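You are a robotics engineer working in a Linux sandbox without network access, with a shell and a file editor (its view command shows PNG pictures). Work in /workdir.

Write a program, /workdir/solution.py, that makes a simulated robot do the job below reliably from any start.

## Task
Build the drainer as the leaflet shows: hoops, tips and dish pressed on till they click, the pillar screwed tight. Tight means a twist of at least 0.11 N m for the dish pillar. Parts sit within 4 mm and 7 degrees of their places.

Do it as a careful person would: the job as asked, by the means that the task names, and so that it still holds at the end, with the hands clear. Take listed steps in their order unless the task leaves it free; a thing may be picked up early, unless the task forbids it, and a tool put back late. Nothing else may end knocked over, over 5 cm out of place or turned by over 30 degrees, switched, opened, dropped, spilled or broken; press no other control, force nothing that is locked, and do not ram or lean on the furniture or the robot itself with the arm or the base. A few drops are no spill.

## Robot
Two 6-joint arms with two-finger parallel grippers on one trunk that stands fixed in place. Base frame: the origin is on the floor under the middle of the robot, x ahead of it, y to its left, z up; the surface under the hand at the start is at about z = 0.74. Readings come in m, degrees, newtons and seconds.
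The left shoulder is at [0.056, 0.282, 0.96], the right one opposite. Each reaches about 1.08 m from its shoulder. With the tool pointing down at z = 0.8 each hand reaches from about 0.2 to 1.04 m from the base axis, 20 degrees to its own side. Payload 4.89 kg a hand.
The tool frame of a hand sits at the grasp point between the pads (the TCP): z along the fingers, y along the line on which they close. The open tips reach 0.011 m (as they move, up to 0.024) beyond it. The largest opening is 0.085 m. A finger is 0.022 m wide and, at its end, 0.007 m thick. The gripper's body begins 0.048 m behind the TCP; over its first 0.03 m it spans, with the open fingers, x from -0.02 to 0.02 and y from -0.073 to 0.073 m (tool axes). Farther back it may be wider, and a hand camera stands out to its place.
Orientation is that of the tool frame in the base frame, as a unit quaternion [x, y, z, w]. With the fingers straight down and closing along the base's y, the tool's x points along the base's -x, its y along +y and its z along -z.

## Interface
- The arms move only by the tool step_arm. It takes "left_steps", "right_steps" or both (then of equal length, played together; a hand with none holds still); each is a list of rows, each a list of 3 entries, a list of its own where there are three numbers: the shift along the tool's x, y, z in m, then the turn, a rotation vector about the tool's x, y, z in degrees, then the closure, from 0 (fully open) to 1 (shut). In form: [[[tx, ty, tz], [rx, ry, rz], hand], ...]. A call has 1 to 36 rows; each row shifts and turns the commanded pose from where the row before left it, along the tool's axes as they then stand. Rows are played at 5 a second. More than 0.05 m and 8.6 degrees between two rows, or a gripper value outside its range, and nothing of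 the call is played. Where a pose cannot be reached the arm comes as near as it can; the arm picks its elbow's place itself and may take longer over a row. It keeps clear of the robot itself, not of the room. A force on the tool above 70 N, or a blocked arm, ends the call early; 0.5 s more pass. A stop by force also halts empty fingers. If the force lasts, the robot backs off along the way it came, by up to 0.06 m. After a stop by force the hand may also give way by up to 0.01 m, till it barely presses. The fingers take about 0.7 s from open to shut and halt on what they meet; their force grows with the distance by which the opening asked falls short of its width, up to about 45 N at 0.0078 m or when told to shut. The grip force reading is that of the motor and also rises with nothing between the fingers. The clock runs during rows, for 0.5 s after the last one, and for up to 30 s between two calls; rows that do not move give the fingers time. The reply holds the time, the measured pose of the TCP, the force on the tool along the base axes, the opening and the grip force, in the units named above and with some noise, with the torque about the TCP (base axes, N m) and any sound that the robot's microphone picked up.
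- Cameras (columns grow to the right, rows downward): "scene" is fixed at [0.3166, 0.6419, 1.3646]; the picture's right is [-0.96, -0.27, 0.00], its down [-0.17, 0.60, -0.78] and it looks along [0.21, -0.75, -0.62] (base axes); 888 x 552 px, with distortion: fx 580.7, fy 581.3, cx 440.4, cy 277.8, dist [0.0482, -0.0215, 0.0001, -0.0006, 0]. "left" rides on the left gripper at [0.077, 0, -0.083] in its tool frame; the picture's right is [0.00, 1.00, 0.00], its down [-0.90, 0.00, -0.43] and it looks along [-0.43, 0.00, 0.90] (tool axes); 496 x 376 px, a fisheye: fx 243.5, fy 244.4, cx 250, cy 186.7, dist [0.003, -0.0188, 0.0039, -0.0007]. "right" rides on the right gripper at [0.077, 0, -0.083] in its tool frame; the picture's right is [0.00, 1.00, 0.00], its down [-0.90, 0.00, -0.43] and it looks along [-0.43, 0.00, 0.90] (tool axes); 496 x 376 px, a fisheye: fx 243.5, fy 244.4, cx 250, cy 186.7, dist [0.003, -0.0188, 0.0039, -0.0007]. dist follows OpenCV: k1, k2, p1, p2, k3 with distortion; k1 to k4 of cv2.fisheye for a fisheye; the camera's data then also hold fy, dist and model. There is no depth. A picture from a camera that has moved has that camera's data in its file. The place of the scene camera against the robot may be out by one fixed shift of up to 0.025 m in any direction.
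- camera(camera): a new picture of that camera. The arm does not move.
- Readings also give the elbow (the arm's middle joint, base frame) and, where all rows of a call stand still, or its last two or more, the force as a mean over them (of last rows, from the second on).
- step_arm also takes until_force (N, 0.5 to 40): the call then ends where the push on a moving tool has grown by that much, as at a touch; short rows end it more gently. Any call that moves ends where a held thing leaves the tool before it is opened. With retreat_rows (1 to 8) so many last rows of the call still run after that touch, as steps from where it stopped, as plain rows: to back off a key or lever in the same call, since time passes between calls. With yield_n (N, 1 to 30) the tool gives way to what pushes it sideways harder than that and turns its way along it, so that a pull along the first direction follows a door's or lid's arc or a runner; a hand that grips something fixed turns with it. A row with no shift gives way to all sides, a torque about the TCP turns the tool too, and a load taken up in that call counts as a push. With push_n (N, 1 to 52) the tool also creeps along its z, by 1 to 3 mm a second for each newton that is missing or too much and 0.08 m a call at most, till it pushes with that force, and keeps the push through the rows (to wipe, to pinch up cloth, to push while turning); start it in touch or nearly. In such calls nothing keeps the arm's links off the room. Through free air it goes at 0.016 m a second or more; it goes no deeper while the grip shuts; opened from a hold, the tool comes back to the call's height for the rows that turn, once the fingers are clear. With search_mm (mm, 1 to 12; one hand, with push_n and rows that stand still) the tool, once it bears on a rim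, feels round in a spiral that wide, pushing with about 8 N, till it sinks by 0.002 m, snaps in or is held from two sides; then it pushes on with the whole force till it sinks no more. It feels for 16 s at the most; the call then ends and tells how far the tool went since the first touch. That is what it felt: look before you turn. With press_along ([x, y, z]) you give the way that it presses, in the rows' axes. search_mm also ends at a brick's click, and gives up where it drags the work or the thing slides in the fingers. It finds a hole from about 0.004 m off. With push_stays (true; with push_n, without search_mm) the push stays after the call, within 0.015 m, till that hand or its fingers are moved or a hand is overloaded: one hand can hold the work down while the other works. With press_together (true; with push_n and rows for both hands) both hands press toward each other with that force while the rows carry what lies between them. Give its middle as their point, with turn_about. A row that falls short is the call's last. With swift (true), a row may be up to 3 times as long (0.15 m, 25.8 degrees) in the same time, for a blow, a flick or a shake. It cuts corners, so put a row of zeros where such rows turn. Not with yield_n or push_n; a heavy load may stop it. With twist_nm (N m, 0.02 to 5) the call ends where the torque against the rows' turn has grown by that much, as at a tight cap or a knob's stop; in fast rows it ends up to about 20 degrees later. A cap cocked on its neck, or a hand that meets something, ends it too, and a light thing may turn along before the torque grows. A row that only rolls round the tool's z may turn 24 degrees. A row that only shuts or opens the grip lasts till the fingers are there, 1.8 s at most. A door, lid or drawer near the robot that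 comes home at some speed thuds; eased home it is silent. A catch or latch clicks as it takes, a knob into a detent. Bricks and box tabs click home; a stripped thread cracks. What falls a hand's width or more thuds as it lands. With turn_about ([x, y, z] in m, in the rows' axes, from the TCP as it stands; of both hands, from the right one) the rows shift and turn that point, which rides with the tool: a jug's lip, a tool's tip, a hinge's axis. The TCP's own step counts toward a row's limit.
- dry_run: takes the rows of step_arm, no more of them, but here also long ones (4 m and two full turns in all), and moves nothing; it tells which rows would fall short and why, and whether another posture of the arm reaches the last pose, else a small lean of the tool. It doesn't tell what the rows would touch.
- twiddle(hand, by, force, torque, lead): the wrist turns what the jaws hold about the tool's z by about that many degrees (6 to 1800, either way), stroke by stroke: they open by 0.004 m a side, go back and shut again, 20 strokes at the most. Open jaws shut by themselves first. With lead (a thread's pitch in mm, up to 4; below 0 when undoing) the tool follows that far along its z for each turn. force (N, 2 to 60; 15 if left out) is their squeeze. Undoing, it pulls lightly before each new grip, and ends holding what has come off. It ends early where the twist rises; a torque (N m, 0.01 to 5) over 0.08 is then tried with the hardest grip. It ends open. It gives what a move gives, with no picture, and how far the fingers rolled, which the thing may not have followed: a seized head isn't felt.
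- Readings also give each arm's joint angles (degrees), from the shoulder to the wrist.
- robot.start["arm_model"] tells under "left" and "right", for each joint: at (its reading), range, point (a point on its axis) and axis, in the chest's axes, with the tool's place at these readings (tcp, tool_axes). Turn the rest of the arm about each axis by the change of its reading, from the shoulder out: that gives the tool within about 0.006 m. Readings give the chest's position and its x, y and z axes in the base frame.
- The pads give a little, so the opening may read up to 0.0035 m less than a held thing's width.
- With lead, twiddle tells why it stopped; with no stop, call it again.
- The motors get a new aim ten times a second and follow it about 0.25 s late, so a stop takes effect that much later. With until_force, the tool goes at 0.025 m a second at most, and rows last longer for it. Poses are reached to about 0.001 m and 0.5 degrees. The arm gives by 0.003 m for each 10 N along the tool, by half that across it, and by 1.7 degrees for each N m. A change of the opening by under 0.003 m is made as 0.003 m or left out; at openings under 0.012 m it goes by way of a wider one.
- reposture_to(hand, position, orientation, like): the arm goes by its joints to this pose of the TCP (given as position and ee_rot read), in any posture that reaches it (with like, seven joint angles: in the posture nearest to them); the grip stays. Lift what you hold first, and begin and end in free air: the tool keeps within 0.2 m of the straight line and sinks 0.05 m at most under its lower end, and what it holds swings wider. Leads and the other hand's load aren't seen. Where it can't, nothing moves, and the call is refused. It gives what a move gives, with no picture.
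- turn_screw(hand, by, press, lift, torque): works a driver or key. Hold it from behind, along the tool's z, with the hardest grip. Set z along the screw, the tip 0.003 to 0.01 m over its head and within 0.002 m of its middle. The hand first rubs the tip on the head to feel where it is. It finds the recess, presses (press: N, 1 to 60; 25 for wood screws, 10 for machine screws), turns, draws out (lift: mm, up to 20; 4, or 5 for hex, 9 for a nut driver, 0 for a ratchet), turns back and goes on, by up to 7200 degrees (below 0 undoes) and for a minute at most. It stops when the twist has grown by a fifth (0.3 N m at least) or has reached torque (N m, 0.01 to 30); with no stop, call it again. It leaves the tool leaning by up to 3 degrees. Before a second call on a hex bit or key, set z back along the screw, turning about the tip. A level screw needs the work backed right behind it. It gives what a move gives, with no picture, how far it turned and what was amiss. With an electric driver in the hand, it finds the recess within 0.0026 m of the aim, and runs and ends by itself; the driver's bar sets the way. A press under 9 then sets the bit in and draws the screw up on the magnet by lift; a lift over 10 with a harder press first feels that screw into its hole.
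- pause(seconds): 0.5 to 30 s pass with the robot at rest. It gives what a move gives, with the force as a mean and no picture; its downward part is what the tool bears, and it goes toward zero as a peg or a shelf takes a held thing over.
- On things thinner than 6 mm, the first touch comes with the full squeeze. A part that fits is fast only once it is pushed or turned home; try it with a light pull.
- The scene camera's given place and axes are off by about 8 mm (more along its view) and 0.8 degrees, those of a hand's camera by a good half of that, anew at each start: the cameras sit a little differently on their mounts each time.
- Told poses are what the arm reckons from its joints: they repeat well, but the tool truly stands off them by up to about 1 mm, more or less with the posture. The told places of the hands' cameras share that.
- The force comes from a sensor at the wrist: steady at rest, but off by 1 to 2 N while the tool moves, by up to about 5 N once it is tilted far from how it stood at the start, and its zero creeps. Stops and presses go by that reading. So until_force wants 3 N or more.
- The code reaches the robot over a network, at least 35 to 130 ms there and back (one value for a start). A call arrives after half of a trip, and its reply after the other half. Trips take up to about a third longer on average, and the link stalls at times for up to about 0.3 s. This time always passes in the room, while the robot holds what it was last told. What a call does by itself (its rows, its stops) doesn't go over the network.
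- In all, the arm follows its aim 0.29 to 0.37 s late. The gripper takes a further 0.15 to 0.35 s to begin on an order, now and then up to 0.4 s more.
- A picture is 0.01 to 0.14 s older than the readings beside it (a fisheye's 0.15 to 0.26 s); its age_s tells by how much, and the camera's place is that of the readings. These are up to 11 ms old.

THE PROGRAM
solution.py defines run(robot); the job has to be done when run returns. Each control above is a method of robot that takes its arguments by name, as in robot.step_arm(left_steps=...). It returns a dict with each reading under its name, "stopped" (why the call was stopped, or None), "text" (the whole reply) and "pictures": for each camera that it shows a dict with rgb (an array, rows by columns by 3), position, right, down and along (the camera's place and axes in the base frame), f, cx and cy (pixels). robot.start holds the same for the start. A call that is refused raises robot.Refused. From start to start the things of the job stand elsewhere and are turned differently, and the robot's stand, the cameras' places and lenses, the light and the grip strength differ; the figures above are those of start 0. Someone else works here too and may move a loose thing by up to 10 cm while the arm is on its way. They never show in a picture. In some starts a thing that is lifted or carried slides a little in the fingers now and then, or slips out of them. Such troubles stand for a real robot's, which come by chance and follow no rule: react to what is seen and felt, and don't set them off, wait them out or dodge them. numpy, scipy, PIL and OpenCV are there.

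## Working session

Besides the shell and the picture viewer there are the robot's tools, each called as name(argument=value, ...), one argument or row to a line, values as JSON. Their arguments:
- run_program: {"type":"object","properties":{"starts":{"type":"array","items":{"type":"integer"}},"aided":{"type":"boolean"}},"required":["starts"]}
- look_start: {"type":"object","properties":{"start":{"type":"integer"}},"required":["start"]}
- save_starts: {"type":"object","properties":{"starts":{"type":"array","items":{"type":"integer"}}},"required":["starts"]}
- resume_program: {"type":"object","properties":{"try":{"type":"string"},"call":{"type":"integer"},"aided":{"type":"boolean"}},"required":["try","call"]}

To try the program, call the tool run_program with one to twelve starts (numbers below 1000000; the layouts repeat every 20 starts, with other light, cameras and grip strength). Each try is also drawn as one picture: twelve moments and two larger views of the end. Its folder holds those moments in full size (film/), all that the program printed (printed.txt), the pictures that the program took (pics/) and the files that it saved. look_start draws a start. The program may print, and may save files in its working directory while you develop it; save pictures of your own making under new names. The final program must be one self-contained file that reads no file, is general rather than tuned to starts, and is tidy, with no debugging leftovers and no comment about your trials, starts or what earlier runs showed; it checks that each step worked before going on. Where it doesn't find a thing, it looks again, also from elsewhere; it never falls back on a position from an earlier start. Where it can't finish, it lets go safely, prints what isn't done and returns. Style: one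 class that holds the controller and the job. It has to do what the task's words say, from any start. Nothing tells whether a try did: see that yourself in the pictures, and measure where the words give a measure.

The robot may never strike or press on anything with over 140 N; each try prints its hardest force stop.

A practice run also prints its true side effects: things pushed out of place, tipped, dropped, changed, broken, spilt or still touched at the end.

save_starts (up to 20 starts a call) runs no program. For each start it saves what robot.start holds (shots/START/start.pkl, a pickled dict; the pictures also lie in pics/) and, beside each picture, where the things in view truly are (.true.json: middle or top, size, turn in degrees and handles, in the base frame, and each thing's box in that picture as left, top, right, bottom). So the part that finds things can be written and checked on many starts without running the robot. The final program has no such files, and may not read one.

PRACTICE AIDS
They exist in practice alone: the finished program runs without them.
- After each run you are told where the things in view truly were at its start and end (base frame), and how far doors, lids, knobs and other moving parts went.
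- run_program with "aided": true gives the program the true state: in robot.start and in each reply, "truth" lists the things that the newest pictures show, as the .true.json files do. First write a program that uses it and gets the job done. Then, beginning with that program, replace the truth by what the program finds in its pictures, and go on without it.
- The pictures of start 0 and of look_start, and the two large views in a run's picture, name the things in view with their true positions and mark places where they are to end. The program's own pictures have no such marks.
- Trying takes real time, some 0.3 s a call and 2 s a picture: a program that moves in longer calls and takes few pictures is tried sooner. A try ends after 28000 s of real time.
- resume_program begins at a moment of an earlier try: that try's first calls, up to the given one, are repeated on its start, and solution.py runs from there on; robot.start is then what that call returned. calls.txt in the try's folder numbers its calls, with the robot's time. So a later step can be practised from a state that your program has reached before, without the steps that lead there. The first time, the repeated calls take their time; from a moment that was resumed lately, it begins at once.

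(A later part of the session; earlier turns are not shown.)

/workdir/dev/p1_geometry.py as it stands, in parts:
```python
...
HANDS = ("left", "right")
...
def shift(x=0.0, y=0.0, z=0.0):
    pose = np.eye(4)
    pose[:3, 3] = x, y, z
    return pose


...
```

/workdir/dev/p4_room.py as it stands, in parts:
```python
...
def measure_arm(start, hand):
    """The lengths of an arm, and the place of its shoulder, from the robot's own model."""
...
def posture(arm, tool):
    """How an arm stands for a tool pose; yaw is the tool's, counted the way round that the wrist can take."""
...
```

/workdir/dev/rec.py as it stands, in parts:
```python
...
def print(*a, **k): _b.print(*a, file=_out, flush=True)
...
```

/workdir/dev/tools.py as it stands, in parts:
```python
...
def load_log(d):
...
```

```bash
cd /workdir; cat > /tmp/q.py <<'EOF'
exec(open('/workdir/dev/tools.py').read())
np.set_printoptions(suppress=True,precision=3,linewidth=200)
seen=set()
for d in sorted(glob.glob('runs/010_start*')):
    if 'out of reach' not in open(d+'/log.txt').read(): continue
    start,log=load_log(d); arms={h:measure_arm(start,h) for h in HANDS}
    for n,(nm,k,r) in enumerate(log,1):
        if 'out of reach' in r['text']:
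            h='left' if 'left_steps' in k else 'right'; T=shift(*r[h+'_position']); T[:3,:3]=Rotation.from_quat(r[h+'_ee_rot']).as_matrix()
            key=(d,tuple(T[:3,3].round(2)))
            if key in seen: continue
            seen.add(key); p=posture(arms[h],T)
            print(d,n,[l for l in r['text'].split('\n') if 'out of reach' in l][0][50:300]); print('   ',T[:3,3],T[:3,2],'joints',r[h+'_joint angles'],'elbow',r[h+'_elbow'],'stretch %.2f roll %.0f skew %.2f'%(p.stretch,p.roll,p.skew),p.joints.tolist() and p.joints.round(3).tolist())
print({k:(v if k!='point' and k!='axis' else np.round(v,3).tolist()) for k,v in start['arm_model']['right'].items()}, vars(arms['right']))
EOF
python /tmp/q.py; grep -B6 -m1 "falls short" runs/010_start48/log.txt | cut -c1-150
```

```text
runs/010_start40 125 arm can: row 1 (row 1: the arm would meet the other arm; short by 0.007 m and 0.0 degrees)
    [0.36  0.046 0.792] [ 0.43  -0.759 -0.488] joints [61.9, 46.9, 0.0, 86.9, 90.2, 137.5, -37.8] elbow [0.2002, -0.143, 1.2501] stretch 0.73 roll 58 skew 0.74 [[0.256, 0.23, 0.91], [0.222, 0.167, 0.979], [0.34, 0.103, 0.979]]
runs/010_start48 144 arm can: row 27 (row 27: the arm would meet the other arm; short by 0.009 m and 8.0 degrees)
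    [0.427 0.206 0.904] [ 0.724 -0.202 -0.659] joints [63.2, 41.2, 0.0, 86.2, 139.9, 137.5, 73.4] elbow [0.18, -0.167, 1.28] stretch 0.73 roll 79 skew 0.74 [[0.252, 0.255, 1.064], [0.208, 0.168, 1.042], [0.327, 0.108, 1.042]]
runs/010_start48 178 arm can: row 27 (row 27: the arm would meet the other arm; short by 0.006 m and 8.0 degrees)
    [0.414 0.217 0.905] [ 0.722 -0.119 -0.681] joints [63.7, 40.2, 0.0, 88.4, 145.9, 134.5, 66.6] elbow [0.1749, -0.1709, 1.285] stretch 0.72 roll 73 skew 0.70 [[0.24, 0.245, 1.07], [0.197, 0.16, 1.04], [0.317, 0.1, 1.04]]
runs/010_start48 211 arm can: row 27 (row 27: the arm would meet the other arm; short by 0.006 m and 8.0 degrees)
    [0.417 0.217 0.903] [ 0.719 -0.117 -0.685] joints [63.5, 40.4, 0.0, 88.2, 146.1, 134.2, 65.9] elbow [0.177, -0.17, 1.2839] stretch 0.72 roll 73 skew 0.70 [[0.242, 0.245, 1.069], [0.2, 0.16, 1.039], [0.32, 0.1, 1.039]]
runs/010_start48 245 arm can: row 27 (row 27: the arm would meet the other arm; short by 0.006 m and 8.0 degrees)
    [0.413 0.214 0.905] [ 0.728 -0.113 -0.677] joints [63.7, 40.0, 0.0, 89.2, 147.2, 134.6, 65.1] elbow [0.1739, -0.1721, 1.2859] stretch 0.71 roll 73 skew 0.70 [[0.237, 0.242, 1.069], [0.195, 0.156, 1.038], [0.315, 0.097, 1.038]]
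{'at': [5.09, -4.09, 0.0, 102.4, 98.33, 90.0, 5.08], 'range': [[-170.0, 170.0], [-95.0, 112.0], [0.0, 0.0], [2.0, 164.0], [-66.0, 273.0], [-170.0, 170.0], [-175.0, 175.0]], 'point': [[0.06, -0.42, 0.0], [0.048, -0.282, 0.0], [0.048, -0.282, 0.0], [0.029, -0.416, 0.424], [0.416, -0.381, 0.367], [0.404, -0.255, 0.367], [0.504, -0.246, 0.267]], 'axis': [[0.0, 0.0, 1.0], [-0.089, 0.996, 0.0], [0.0, 0.0, 0.0], [-0.089, 0.996, 0.0], [0.089, -0.996, 0.0], [-0.996, -0.089, -0.0], [0.0, 0.0, -1.0]], 'slides': [False, False, False, False, False, False, False], 'tcp': [0.5039, -0.2459, 0.1253], 'tool_axes': [[-1.0, -0.0002, -0.0004], [-0.0002, 1.0, 0.0001], [0.0004, 0.0001, -1.0]]} {'base': array([ 0.06, -0.42,  0.96]), 'offset': np.float64(-0.13400268999999998), 'link': np.float64(0.10006149), 'wrist': np.float64(0.24204077000000002), 'span': np.float64(0.816963495347127)}
      #144 step_arm {} 291.1 ['right hand out of reach, approached as far as the arm can: row 27 (row 27: the arm would m']
   move off 59.52 49.13
      #145 step_arm {} 292.1 ['right hand out of reach, approached as far as the arm can: row 1 (row 1: the arm would mee']
   move off 59.44 49.13
      #146 step_arm {} 293.1 ['right hand out of reach, approached as far as the arm can: row 1 (row 1: the arm would mee']
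   move off 59.36 49.23
Mishap: the right arm falls short of its aim
```

View /workdir/runs/010_start40/film.png

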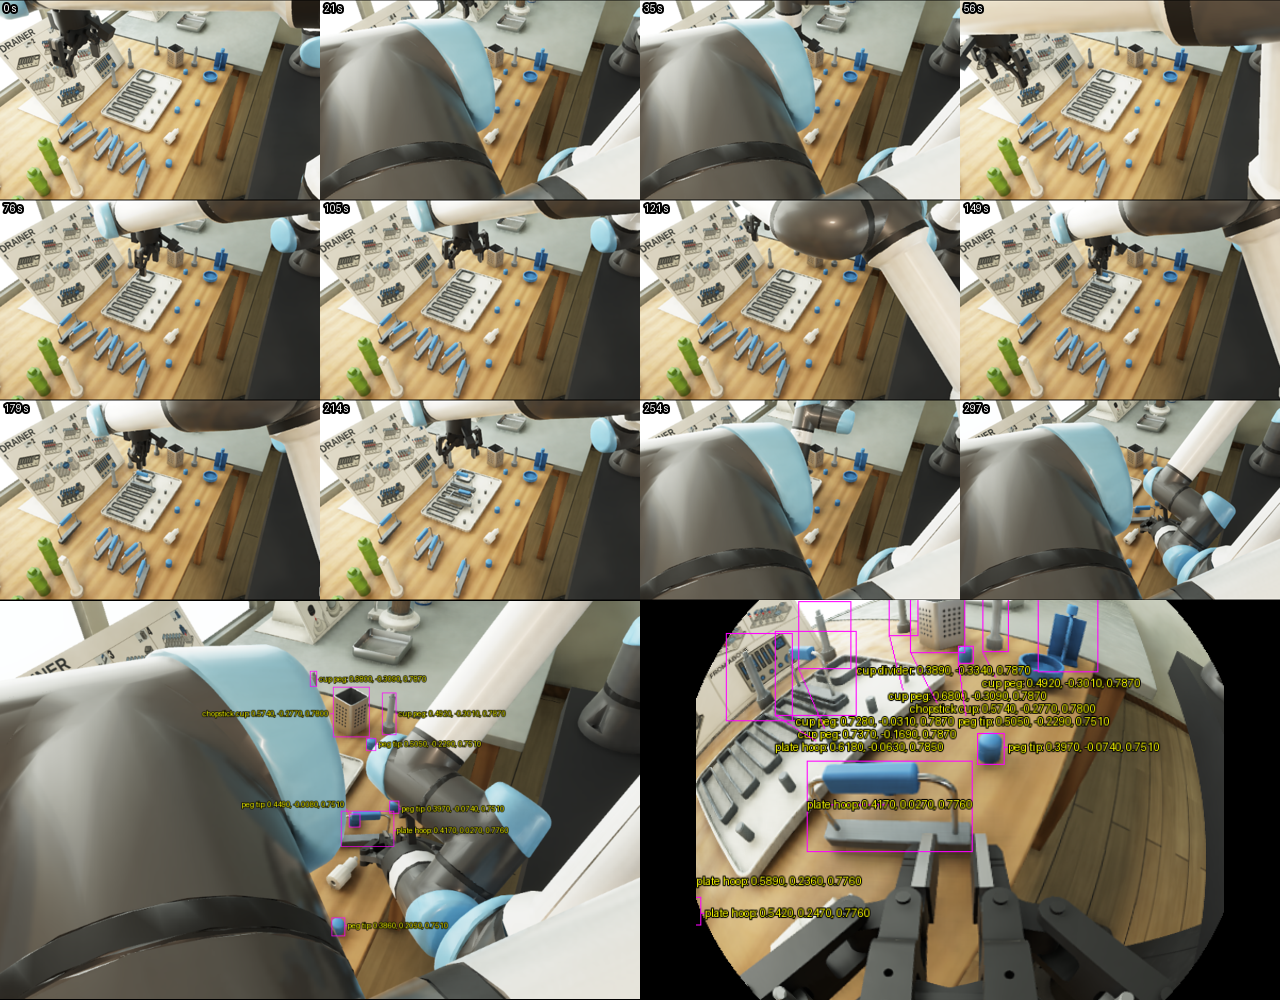

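```bash
cd /workdir/dev; ls; wc -l p*.py; cat mk.sh; cat p1*.py p2*.py
```

```text
ba.py
base.py
cal0.pkl
cal4.pkl
calls.py
drops.pkl
drops.py
e1.py
e2.py
e3.py
geo0.py
inj.py
m1.py
m2.py
m3.py
m4.py
m5.py
mk.sh
old_p5.txt
p1_geometry.py
p2_kit.py
p3_vision.py
p4_room.py
p5_robot.py
parts4.pkl
rec.py
show.py
t1.py
t10.py
t11.py
t12.py
t13.py
t14.py
t15.py
t16.py
t17.py
t18.py
t19.py
t2.py
t20.py
t3.py
t4.py
t5.py
t6.py
t7.py
t8.py
t9.py
tools.py
  217 p1_geometry.py
   77 p2_kit.py
  491 p3_vision.py
  239 p4_room.py
  609 p5_robot.py
 1633 total
#!/bin/bash
# mk.sh dev|final [extra files]
cd /workdir/dev
if [ "$1" = final ]; then cat p1_geometry.py p2_kit.py p3_vision.py p4_room.py p5_robot.py | grep -v '#dev$' > ../solution.py
else shift; cat p1_geometry.py p2_kit.py p3_vision.py p4_room.py p5_robot.py rec.py "$@" > ../solution.py; fi
python -m py_compile ../solution.py && wc -l ../solution.py
from functools import cache
from itertools import product
from types import SimpleNamespace as Record

import cv2
import numpy as np
from scipy import ndimage
from scipy.spatial import ConvexHull, KDTree
from scipy.spatial.transform import Rotation

MM = 0.001
TABLE = 0.74
UP = np.array([0.0, 0.0, 1.0])
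HANDS = ("left", "right")


# ---------------------------------------------------------------- poses (4 x 4 matrices)

def shift(x=0.0, y=0.0, z=0.0):
    pose = np.eye(4)
    pose[:3, 3] = x, y, z
    return pose


def turn(x=0.0, y=0.0, z=0.0):
    """The pose turned by this rotation vector, in degrees."""
    pose = np.eye(4)
    pose[:3, :3] = cv2.Rodrigues(np.radians([x, y, z]))[0]
    return pose


def inverse(pose):
    return np.linalg.inv(pose)


def apply(pose, points):
    return np.asarray(points) @ pose[:3, :3].T + pose[:3, 3]


def nudged(pose, step):
    """The pose shifted by step[:3] and turned about its origin by step[3:], in the outer axes."""
    out = turn(*step[3:]) @ pose
    out[:3, 3] = pose[:3, 3] + step[:3]
    return out


def about(point, pose):
    """The same turn, but about this point."""
    return shift(*point) @ pose @ shift(*-np.asarray(point))


def upright(pose):
    return pose[2, 2] > 0.9


def leans(tool):
    return bool(tool[2, 2] > -0.99)


def standing(pose):
    """Whether a part stands on the table itself."""
    return pose[2, 2] > 0.999 and abs(pose[2, 3] - TABLE) < 0.001


def levelled(pose):
    """The same place and heading, but flat on the table."""
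    return shift(*pose[:2, 3], TABLE) @ turn(z=heading(pose[:3, 0]))


def rotation_vector(pose):
    return Rotation.from_matrix(pose[:3, :3]).as_rotvec(degrees=True)


def gap(a, b):
    """Distance and angle between two poses."""
    return np.linalg.norm(a[:3, 3] - b[:3, 3]), np.linalg.norm(rotation_vector(inverse(a) @ b))


def heading(vector):
    return np.degrees(np.arctan2(vector[1], vector[0]))


def wrapped(angle, period=360.0):
    return (angle + period / 2) % period - period / 2


def unit(vectors):
    return vectors / (np.linalg.norm(vectors, axis=-1, keepdims=True) + 1e-12)


def pointing_down(x, y, z, yaw=0.0):
    """Tool pose with the fingers down; at yaw 0 they close along y, the camera toward the robot."""
    return shift(x, y, z) @ turn(z=yaw) @ turn(y=180)


# ---------------------------------------------------------------- shapes made of convex solids

def outline(length, width, radius, z, centre=(0, 0), corner=4):
    """A rounded rectangle at height z (mm)."""
    points = []
    for quarter, (sx, sy) in enumerate([(1, 1), (-1, 1), (-1, -1), (1, -1)]):
        for angle in np.radians(90 * quarter + np.linspace(0, 90, corner)):
            points.append([centre[0] + sx * (length / 2 - radius) + radius * np.cos(angle),
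                           centre[1] + sy * (width / 2 - radius) + radius * np.sin(angle), z])
    return np.array(points)


def block(length, width, radius, low, high, centre=(0, 0)):
    return np.vstack([outline(length, width, radius, z, centre) for z in (low, high)])


def lathe(profile, centre=(0, 0), sides=32):
    """The corners of a round solid with these (diameter, height) pairs (mm)."""
    angles = np.arange(sides) * 2 * np.pi / sides
    return np.array([[centre[0] + d / 2 * np.cos(a), centre[1] + d / 2 * np.sin(a), z]
                     for d, z in profile for a in angles])


def rod(start, end, diameter):
    start, way = np.array(start, float), np.subtract(end, start)
    swing = Rotation.align_vectors([way], [UP])[0]
    return start + swing.apply(lathe([(diameter, 0), (diameter, np.linalg.norm(way))], sides=8))


def fence(length, width, radius, wall, low, high, centre=(0, 0)):
    """The convex pieces of a wall round a rounded rectangle (mm)."""
    rings = [outline(length - 2 * d, width - 2 * d, max(radius - d, 0.3), z, centre, 3)
             for d in (0, wall) for z in (low, high)]
    return [np.vstack([ring[[i - 1, i]] for ring in rings]) for i in range(len(rings[0]))]


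def solid(corners, colour):
    """A convex solid from its corners in mm: its faces, and points spread along its edges."""
    corners = np.asarray(corners, float) * MM
    hull = ConvexHull(corners)
    normals = hull.equations[:, :3]
    edges = []
    for face, (triangle, others) in enumerate(zip(hull.simplices, hull.neighbors)):
        for k, other in enumerate(others):
            if other > face and normals[face] @ normals[other] < 1 - 1e-7:
                a, b = corners[np.delete(triangle, k)]
                length = np.linalg.norm(b - a)
                count = int(np.ceil(length / (2.5 * MM + length / 40)))
                edges += [np.r_[a + (b - a) * (i + 0.5) / count, (b - a) / length,
                                normals[face], normals[other], length / count] for i in range(count)]
    middle = (corners.min(0) + corners.max(0)) / 2
    return Record(corners=corners, colour=colour, edges=np.array(edges), middle=middle,
                  faces=np.unique(hull.equations.round(8), axis=0),
                  radius=np.linalg.norm(corners - middle, axis=1).max())


def shape(*pieces, allowance=()):
    """A rigid thing from (corners, colour) pairs; allowance lists further pieces that only the hands keep clear of."""
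    solids = [solid(*piece) for piece in pieces]
    corners = np.vstack([s.corners for s in solids])
    middle = (corners.min(0) + corners.max(0)) / 2
    return Record(solids=solids, allowance=[solid(piece, GREY) for piece in allowance], corners=corners, middle=middle,
                  radius=np.linalg.norm(corners - middle, axis=1).max(),
                  middles=np.array([s.middle for s in solids]), radii=np.array([s.radius for s in solids]),
                  edges=np.vstack([s.edges for s in solids]),
                  colours=np.concatenate([[s.colour] * len(s.edges) for s in solids]))


def outside(solids, points):
    """About how far each point is outside these solids (below zero inside)."""
    return np.min([(points @ s.faces[:, :3].T + s.faces[:, 3]).max(1) for s in solids], 0)


def cast(origin, rays, things):
    """Distance to, and colour of, what each unit ray meets first among the (shape, pose) pairs."""
    depth, colour = np.full(len(rays), np.inf), np.full(len(rays), WOOD)
    for body, pose in things:
        start, ways = apply(inverse(pose), origin), rays @ pose[:3, :3]
        to = body.middle - start
        near = np.flatnonzero(to @ to - np.maximum(ways @ to, 0) ** 2 < body.radius ** 2)
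        if not len(near):
            continue
        to = body.middles - start
        passes = ((to ** 2).sum(1) - body.radii ** 2)[:, None] < np.maximum(to @ ways[near].T, 0) ** 2
        for k in np.flatnonzero(passes.any(1)):
            piece, which = body.solids[k], near[passes[k]]
            slope = ways[which] @ piece.faces[:, :3].T + 1e-12
            reach = -(piece.faces[:, :3] @ start + piece.faces[:, 3]) / slope
            enter = np.where(slope < 0, reach, -np.inf).max(1)
            leave = np.where(slope > 0, reach, np.inf).min(1)
            hit = (enter < leave) & (enter > 0) & (enter < depth[which])
            depth[which[hit]], colour[which[hit]] = enter[hit], piece.colour
    return depth, colour


WOOD, BLUE, GREY, WHITE, FLOOR, STEEL, DARK, WIRE, ROBOT = range(9)
FULLY_OPEN = 0.0853


def finger_reach(opening):
    """How far the finger tips reach beyond the TCP at this opening."""
    return np.sqrt(0.0575 ** 2 - (opening / 2 - 0.0057) ** 2) - 0.033


def gripper_pieces(opening, margin=0.0):
    """The corners (mm, tool frame) of the convex pieces of a gripper, grown by a margin in mm."""
    face, tip = opening / 2 / MM, finger_reach(opening) / MM
    swing = 0.8 * (1 - opening / FULLY_OPEN)
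    knuckle = 30.6 + 31.5 * np.cos(swing) + 3.8 * np.sin(swing), -83.5 + 31.5 * np.sin(swing) - 3.8 * np.cos(swing)
    sections = [
        (11, [(face, tip), (face + 7.5, tip), (face + 14, tip - 19), (face + 14, tip - 40), (face, tip - 40)]),
        (14, [(face + 2, tip - 38), (face + 14, tip - 36), (face + 30, tip - 44), (knuckle[0] + 7, knuckle[1]),
              (knuckle[0], knuckle[1] - 7), (30, -90), (face + 2, tip - 50)]),
        (19.5, [(face + 1.5, tip - 41), (face + 8, tip - 38), (face + 14, tip - 44), (19, -82), (7, -74)])]
    pieces = [np.array([[x, side * y, z] for x in (-half, half) for y, z in section])
              for half, section in sections for side in (-1, 1)]
    pieces += [block(62, 84, 14, -100, -59), lathe([(78, -85), (84, -200)], sides=12),
               block(26, 34, 2, -118, -72, (-47, 0))]
    if margin:
        cube = margin * np.array([[x, y, z] for x in (-1, 1) for y in (-1, 1) for z in (-1, 1)])
        pieces = [(piece[:, None] + cube).reshape(-1, 3) for piece in pieces]
    return pieces


# ---------------------------------------------------------------- the kit (mm; origins at the foot, z up)

TRAY_FLOOR = 8.0
SLOTS = [(28.2, 122.0 - 33 * i) for i in range(6)]
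PINS = [(-66.0, 118.0 - 56 * i) for i in range(4)]
CUP_SEAT = (50.3, -105.1)
STUD = (-60.1, -112.0)

TRAY = shape(
    (block(194, 291, 11, 3.5, TRAY_FLOOR), FLOOR),
    *[(piece, FLOOR) for piece in fence(197.8, 295.3, 13, 3, 3.5, 12.6)],
    *[(piece, GREY) for at in SLOTS for piece in fence(107, 23.2, 4, 3.3, TRAY_FLOOR, 12.5, at)],
    *[(piece, GREY) for piece in fence(63.4, 63.4, 9.3, 3.3, TRAY_FLOOR, 15.5, CUP_SEAT)],
    *[(lathe([(9, TRAY_FLOOR), (9, 22.5), (7.2, 23.5)], at, 24), GREY) for at in PINS],
    (lathe([(7, TRAY_FLOOR), (7, 19.4), (5, 20.4)], STUD, 16), STEEL),
    allowance=[piece for at in SLOTS for piece in fence(107, 23.2, 4, 3.3, 12.5, 16, at)])

SLEEVE = 64.2
WIRE_PATH = [(40, 0, 10), (40, 0, 51.8), (38.3, 0, 58), (33.8, 0, 62.6), (27.5, 0, SLEEVE), (22, 0, SLEEVE)]
SHAPES = {
    "hoop": shape(
        (block(100, 16.4, 1.5, 0, 11.2), GREY), (block(13.5, 10.1, 2.8, -22.5, 22.5, (SLEEVE, 0))[:, ::-1], BLUE),
        *[(rod(np.multiply(a, (side, 1, 1)), np.multiply(b, (side, 1, 1)), 4.2), WIRE)
          for side in (-1, 1) for a, b in zip(WIRE_PATH, WIRE_PATH[1:])]),
    "cup": shape((block(55.4, 55.4, 6, 0, 79.3), STEEL), (block(49, 49, 4, 79, 79.4), DARK)),
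    "divider": shape(
        (block(47.6, 47.6, 4, 0, 4), BLUE), (block(47.6, 3, 0.3, 4, 73.5), BLUE), (block(3, 47.6, 0.3, 4, 73.5), BLUE),
        (lathe([(6, 73.5), (6, 79.7)], sides=12), BLUE), (lathe([(15.6, 79.7), (15.6, 92.5), (13.6, 93.5)]), BLUE)),
    "pillar": shape(
        (lathe([(29.4, 0), (29.4, 28.6), (18.9, 35)]), WHITE), (lathe([(18.9, 35), (18.9, 54.8)]), WHITE),
        (lathe([(8.6, 54.8), (8.6, 63.7), (7, 64.5)]), WHITE)),
    "dish": shape(
        (lathe([(27.6, 0), (27.6, 10)]), BLUE), (lathe([(27.6, 10), (56.8, 14.4), (56.8, 27.4), (55.4, 28.1)]), BLUE)),
    "peg": shape(
        (lathe([(25.4, 0), (25.4, 17.5), (14.6, 22.6)]), GREY), (lathe([(14.6, 22.6), (14, 84.5)]), GREY),
        (lathe([(8.4, 84.5), (8.4, 93.7), (7, 94.4)]), GREY)),
    "tip": shape((lathe([(18.8, 0), (18.8, 17), (16.4, 19.6), (10, 20.6)]), BLUE)),
}


def bar(x, z, width, cost=0.0, rolls=None, level=False):
    """A place where a part can be pinched, along the part's z or else level; rolls name the sides of a flat one."""
    return Record(frame=shift(x * MM, 0, z * MM) @ turn(y=0 if level else -90), width=width * MM, cost=cost, rolls=rolls)


def part_kind(name, count, symmetry, width, hold, play, convincing, falls, bars):
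    """What is known of a kind of part.

    symmetry: the turn that leaves it alike (0 if round); width and hold: its width where the fingers take it,
    and the height of their tips; play: the gap to each finger on the way in; convincing: the least agreement
    with the pictures; falls: the turns that lay it down; bars: where else it can be taken."""
    body = SHAPES[name]
    return name, Record(shape=body, count=count, symmetry=symmetry, width=width * MM, hold=hold * MM, play=play * MM,
                        height=body.corners[:, 2].max(), convincing=convincing, bars=bars,
                        fallen=[resting(body, turn(y=tilt) @ turn(z=roll)) for tilt, roll in falls])


def resting(body, attitude):
    """The pose in which a body, so turned, just touches the plane z = 0, with its middle over the origin."""
    pose = attitude @ shift(*-body.middle)
    return shift(z=-apply(pose, body.corners)[:, 2].min()) @ pose


HOOP_BARS = [*[bar(x, z, 4, 2) for x in (-40, 40) for z in (22, 31, 40)],
             *[bar(x, SLEEVE, 10, 0, (0,), True) for x in (-12, 0, 12)],
             *[bar(x, 5.6, 16.4, 2, (0, 180), True) for x in (-40, 0, 40)],
             *[bar(x, 5.6, 11.2, 3, (-90, 90), True) for x in (-24, 0, 24)], bar(0, SLEEVE, 13.5, 3, (-90, 90), True)]
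KINDS = dict([
    part_kind("hoop", 6, 180, 10, 52, 5, 0.5, [(93, 90)], HOOP_BARS),
    part_kind("cup", 1, 90, 55.4, 55, 7, 0.5, [(90, 0)], [bar(0, z, 55.4, 0, (0, 90, 180, 270)) for z in (35, 55)]),
    part_kind("divider", 1, 90, 15.6, 77, 6, 0.55, [(90, 0), (101.5, 45)], [bar(0, z, 15.6) for z in (87, 91, 95)]),
    part_kind("pillar", 1, 0, 18.9, 37, 6, 0.6, [(90, 0)], [bar(0, 13, 29.4), bar(0, 19, 29.4), bar(0, 47, 18.9, 1)]),
    part_kind("dish", 1, 0, 56.8, 10, 7, 0.62, [(180, 0), (45, 0)], [bar(0, 21, 56.8)]),
    part_kind("peg", 4, 0, 14.2, 57, 7, 0.5, [(95, 0)], [bar(0, z, 14.4) for z in (42, 56, 70)]),
    part_kind("tip", 4, 0, 18.8, 3.5, 6, 0.65, [(90, 0)], [bar(0, z, 18.8) for z in (10, 14, 18)])])
```

```bash
cd /workdir/dev; cat p4*.py
```

```text
# ---------------------------------------------------------------- reach and room for the hands

MARGINS, WEIGHTS = np.array([(0.002, 16.0), (0.005, 8.0), (0.009, 3.0), (0.014, 1.2), (0.022, 0.4)]).T
BLOCKED = 24.0
FINGER_GAP = 0.0012
JOINT_RADIUS = 0.06
RELIEF = np.array([0.13, 0.12])


def surface(corners, spacing):
    """Points all over the convex hull of these corners."""
    points = []
    for a, b, c in corners[ConvexHull(corners).simplices]:
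        count = int(np.linalg.norm([b - a, c - a, c - b], axis=1).max() / spacing) + 1
        i, j = np.triu_indices(count + 1)
        points.append(a + np.outer(i / count, b - a) + np.outer(1 - j / count, c - a))
    points = np.vstack([corners, *points])
    return points[np.unique((points / spacing).round(), axis=0, return_index=True)[1]]


def skin(body):
    if not hasattr(body, "skin"):
        body.skin = np.vstack([surface(s.corners, 0.0025 + s.radius / 60) for s in body.solids + body.allowance])
    return body.skin


def widened(heights, cell):
    """A height map widened by each of the margins."""
    sizes = 2 * (MARGINS / cell).round().astype(int) - 1
    return np.dstack([cv2.dilate(heights, cv2.getStructuringElement(cv2.MORPH_ELLIPSE, (n, n))) for n in sizes])


@cache
def hand_model(millimetres):
    """The gripper at an opening, with its camera: points on it, and a map of how far it reaches along its z."""
    pieces = gripper_pieces(millimetres * MM) + [block(44, 40, 2, -120, -74, (81, 0)), block(40, 30, 2, -125, -95, (45, 0))]
    relief = np.full((2 * RELIEF / MM).round().astype(int), -1, np.float32)
    for piece in pieces:
        points = surface(piece * MM, 0.0009)
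        np.maximum.at(relief, tuple(((points[:, :2] + RELIEF) / MM).round().astype(int).T), points[:, 2])
    relief = cv2.morphologyEx(relief, cv2.MORPH_CLOSE, np.ones((3, 3)))
    return Record(points=np.vstack([surface(piece * MM, 0.007) for piece in pieces]), corners=np.vstack(pieces) * MM,
                  relief=widened(relief, MM) + np.minimum(MARGINS, 0.006).astype(np.float32))


def hand_at(opening):
    return hand_model(round(opening / MM))


def lowest(tool, opening):
    """The height of the hand's lowest point."""
    return apply(tool, hand_at(opening).corners)[:, 2].min()


def top_of(part):
    return apply(part.pose, part.shape.corners)[:, 2].max()


def backed(tool, opening, height):
    """The tool pose drawn back along the fingers till the whole hand is above this height."""
    return tool @ shift(z=max(height - lowest(tool, opening), 0) / tool[2, 2])


def swept(points, tool, *openings):
    """How deep the points reach, for each margin, into the way of a hand that comes along its fingers to this pose."""
    local = (points - tool[:3, 3]) @ tool[:3, :3]
    local = local[(np.abs(local[:, :2]) < RELIEF - MM).all(1) & (local[:, 2] < 0.032)]
    cells = tuple(((local[:, :2] + RELIEF) / MM).round().astype(int).T)
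    return np.max([(hand_at(opening).relief[cells] - local[:, 2:]).max(0, initial=-1) for opening in openings], 0)


def measure_arm(start, hand):
    """The lengths of an arm, and the place of its shoulder, from the robot's own model."""
    model = start["arm_model"][hand]
    point, axis, tcp = np.array(model["point"]), np.array(model["axis"]), np.array(model["tcp"])
    return Record(base=start["chest position"] + point[0] @ np.array(start["chest axes"]),
                  offset=(point[0] - tcp) @ axis[1], link=(point[6] - point[5]) @ axis[5] * np.sign(axis[5][0]),
                  wrist=abs((tcp - point[5]) @ axis[6]),
                  span=sum(np.linalg.norm(np.cross(point[b] - point[a], axis[1])) for a, b in ((1, 3), (3, 4))))


def yaw_of(tool):
    return wrapped(heading(tool[:3, 1]) - 90)


def posture(arm, tool):
    """How an arm stands for a tool pose; yaw is the tool's, counted the way round that the wrist can take."""
    centre = tool[:3, 3] - arm.wrist * tool[:3, 2]
    way = centre - arm.base
    azimuth = heading(way) + np.degrees(np.arcsin(np.clip(arm.offset / np.hypot(way[0], way[1]), -1, 1)))
    ahead, across = turn(z=azimuth)[:3, :2].T
    link = unit(np.cross(tool[:3, 2], across))
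    joint, twist = centre - arm.link * link, wrapped(yaw_of(tool) - azimuth)
    roll = twist + wrapped(heading([-link @ tool[:3, 0], -link @ tool[:3, 1]]) - twist)
    return Record(yaw=azimuth + twist, roll=max(abs(roll), abs(twist)), skew=abs(tool[:3, 2] @ across),
                  stretch=np.hypot((joint - arm.base) @ ahead, (joint - arm.base)[2]) / arm.span,
                  joints=np.array([centre, joint, joint + arm.offset * across]))


def slant(tool):
    """A cost for a hand that leans far."""
    return 4 * min(max(tool[2, 2] + 0.75, 0) / 0.45, 2)


def strain(arm, tool):
    """A cost that grows as the arm nears the end of its reach, at this pose and on the way to it."""
    cost = slant(tool)
    for pose, limit in ((tool, 0.99), (tool @ shift(z=-0.05), 0.996), (shift(z=0.12) @ tool, 1.03)):
        stance = posture(arm, pose)
        if not 0.27 < stance.stretch < limit or stance.roll > 163 or stance.skew > 0.85:
            return np.inf
        cost += 0.7 * (ramp(stance.stretch, 0.88, 1) + ramp(stance.stretch, 0.4, 0.27) + ramp(stance.roll, 130, 200))
    return cost + 8 * ramp(stance.stretch, 0.985, 1.03)


def drawn_in(arm, tool):
    """The tool pose, moved toward the shoulder as far as is needed to reach it."""
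    inward = unit(arm.base[:2] - tool[:2, 3])
    poses = (shift(*distance * inward) @ tool for distance in np.arange(0, 0.15, 0.004))
    return next((pose for pose in poses if posture(arm, pose).stretch < 0.992), tool)


def terrain(ground, things):
    """The fixtures and the (shape, pose) pairs: as height maps for each margin, and as points on their surfaces."""
    tops = np.zeros_like(ground.heights)
    pieces = [apply(pose, piece.corners) for body, pose in things for piece in body.solids]
    for corners in sorted(pieces, key=lambda corners: corners[:, 2].max()):
        cells = ((corners[:, 1::-1] - ground.low[::-1]) / GROUND * 16).round().astype(np.int32)
        cv2.fillConvexPoly(tops, cv2.convexHull(cells), float(corners[:, 2].max() - TABLE), cv2.LINE_8, 4)
    heights = np.maximum(ground.heights, tops)
    heights[heights <= 0] = -0.01
    filled = ground.heights[::3, ::3, None] > np.arange(0.001, 0.3, 0.012)
    shell = np.argwhere(filled & ~ndimage.binary_erosion(filled)) * (3 * GROUND, 3 * GROUND, 0.012)
    points = np.vstack([shell + (*ground.low + GROUND, TABLE + 0.012), *[apply(pose, skin(body)) for body, pose in things]])
    return Record(low=ground.low, heights=widened(heights, GROUND) + TABLE, points=points, near={})


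def depths(land, points):
    """How deep the points reach into the terrain, for each margin."""
    cells = np.clip(((points[:, :2] - land.low) / GROUND).round().astype(int), 0, np.array(land.heights.shape[:2]) - 1)
    return (land.heights[cells[:, 0], cells[:, 1]] - points[:, 2:]).max(0)


def nearness(deep):
    deep = np.maximum(deep, 0)
    return WEIGHTS @ (np.minimum(deep / 0.008, 1) + deep) + BLOCKED * (deep[0] > 0.0012)


def crowding(land, tool, way):
    """A cost that grows as a hand that comes to this pose, and shuts there, gets near to things."""
    if lowest(tool, way.width) < TABLE + FINGER_GAP:
        return np.inf
    key = tuple((tool[:3, 3] / 0.03).round())
    if key not in land.near:
        off = land.points - np.multiply(key, 0.03)
        land.near[key] = land.points[np.hypot(off[:, 0], off[:, 1]) < np.clip(0.1 + 3 * off[:, 2], 0.075, 0.3)]
    return nearness(swept(land.near[key], tool, way.opening, way.width))


def wrist_points(arm, tool):
    """Points round the joints of the wrist."""
    ball = JOINT_RADIUS * unit(np.array([way for way in product((-1, -0.4, 0.4, 1), repeat=3)]))
    return (posture(arm, tool).joints[:, None] + ball).reshape(-1, 3)


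def arm_cost(land, arm, tool):
    cost = strain(arm, tool)
    return cost + nearness(depths(land, wrist_points(arm, tool))) if cost < np.inf else cost


def putting(land, arm, tool, way):
    """The cost of a hand that comes straight down to this pose and leaves it along its fingers."""
    cost = arm_cost(land, arm, tool)
    if cost == np.inf:
        return cost
    down = nearness(depths(land, apply(tool, hand_at(way.width).points))) if leans(tool) else 0
    return cost + max(crowding(land, tool, way), down)


def between(arm, start, goal, shares):
    """Tool poses on the straight way from start to goal."""
    yaws = [posture(arm, pose).yaw for pose in (start, goal)]
    level = [turn(z=-yaw) @ pose for yaw, pose in zip(yaws, (start, goal))]
    swing, poses = rotation_vector(inverse(level[0]) @ level[1]), []
    for share in shares:
        poses.append(turn(z=yaws[0] + share * (yaws[1] - yaws[0])) @ level[0] @ turn(*share * swing))
        poses[-1][:3, 3] = start[:3, 3] + share * (goal[:3, 3] - start[:3, 3])
    return poses


def at_height(pose, z):
    return shift(z=z - pose[2, 3]) @ pose


def grasps(kind, lean=0):
    """Ways to take a part from its top: tool poses in the part's frame, with the width and the opening there.

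    slack is how far short of such a pose the fingers still get a hold."""
    spec = KINDS[kind]
    tilt = about((0, 0, finger_reach(spec.width) - 0.012), turn(y=lean))
    return [Record(pose=pointing_down(aside, 0, spec.hold + finger_reach(spec.width), yaw) @ tilt, width=spec.width,
                   opening=spec.width + 2 * spec.play, slack=0.0025, cost=abs(aside) * 120 + abs(lean) / 20)
            for yaw in range(0, 360, spec.symmetry if kind in ("hoop", "cup") else 15)
            for aside in ((0, -0.009, 0.009) if kind == "hoop" else (0,))]


def pinches(part):
    """Ways to take a part across one of its bars, from any side that faces up."""
    ways = []
    for bar in KINDS[part.kind].bars:
        up = (part.pose @ bar.frame)[2, :3]
        rolls = bar.rolls or np.degrees(np.arctan2(-up[1], up[2])) + np.array([0, -30, 30, -60, 60, -90, 90, 135, -135, 180])
        for roll, lean, flip in product(rolls, range(-60, 61, 15), (0, 180)):
            side = bar.frame @ turn(x=roll)
            tool = turn(y=lean) @ pointing_down(0, 0, 0, flip) @ shift(z=0.012 - finger_reach(bar.width))
            facing = (part.pose @ side @ tool)[2]
            if facing[2] > -0.45 or abs(facing[1]) > 0.55:
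                continue
            deepest = -lowest(tool, bar.width)
            for bite, play in product((0.0035, 0.0055, 0.008, 0.012), (0.006, 0.003)):
                pose = side @ shift(z=deepest - bite) @ tool
                if swept(skin(part.shape), pose, bar.width + 2 * play)[0] <= 0:
                    ways.append(Record(pose=pose, width=bar.width, opening=bar.width + 2 * play,
                                       slack=max(bite - 0.002, 0.0025),
                                       cost=bar.cost + 0.03 / bite + 0.02 / play + 2 * abs(facing[1]) - 5.5))
    return ways


def lying_down(part):
    """The attitude in which a part lies on its side that is nearest to its present one."""
    spec = KINDS[part.kind]
    rests = [rest @ turn(z=roll) for rest in spec.fallen if rest[2, 2] > -0.5 for roll in range(0, 360, spec.symmetry or 10)]
    return max(rests, key=lambda rest: rest[2, :3] @ part.pose[2, :3])


def cheapest(plans):
    return min(plans, key=lambda plan: plan.cost, default=Record(cost=np.inf))
```

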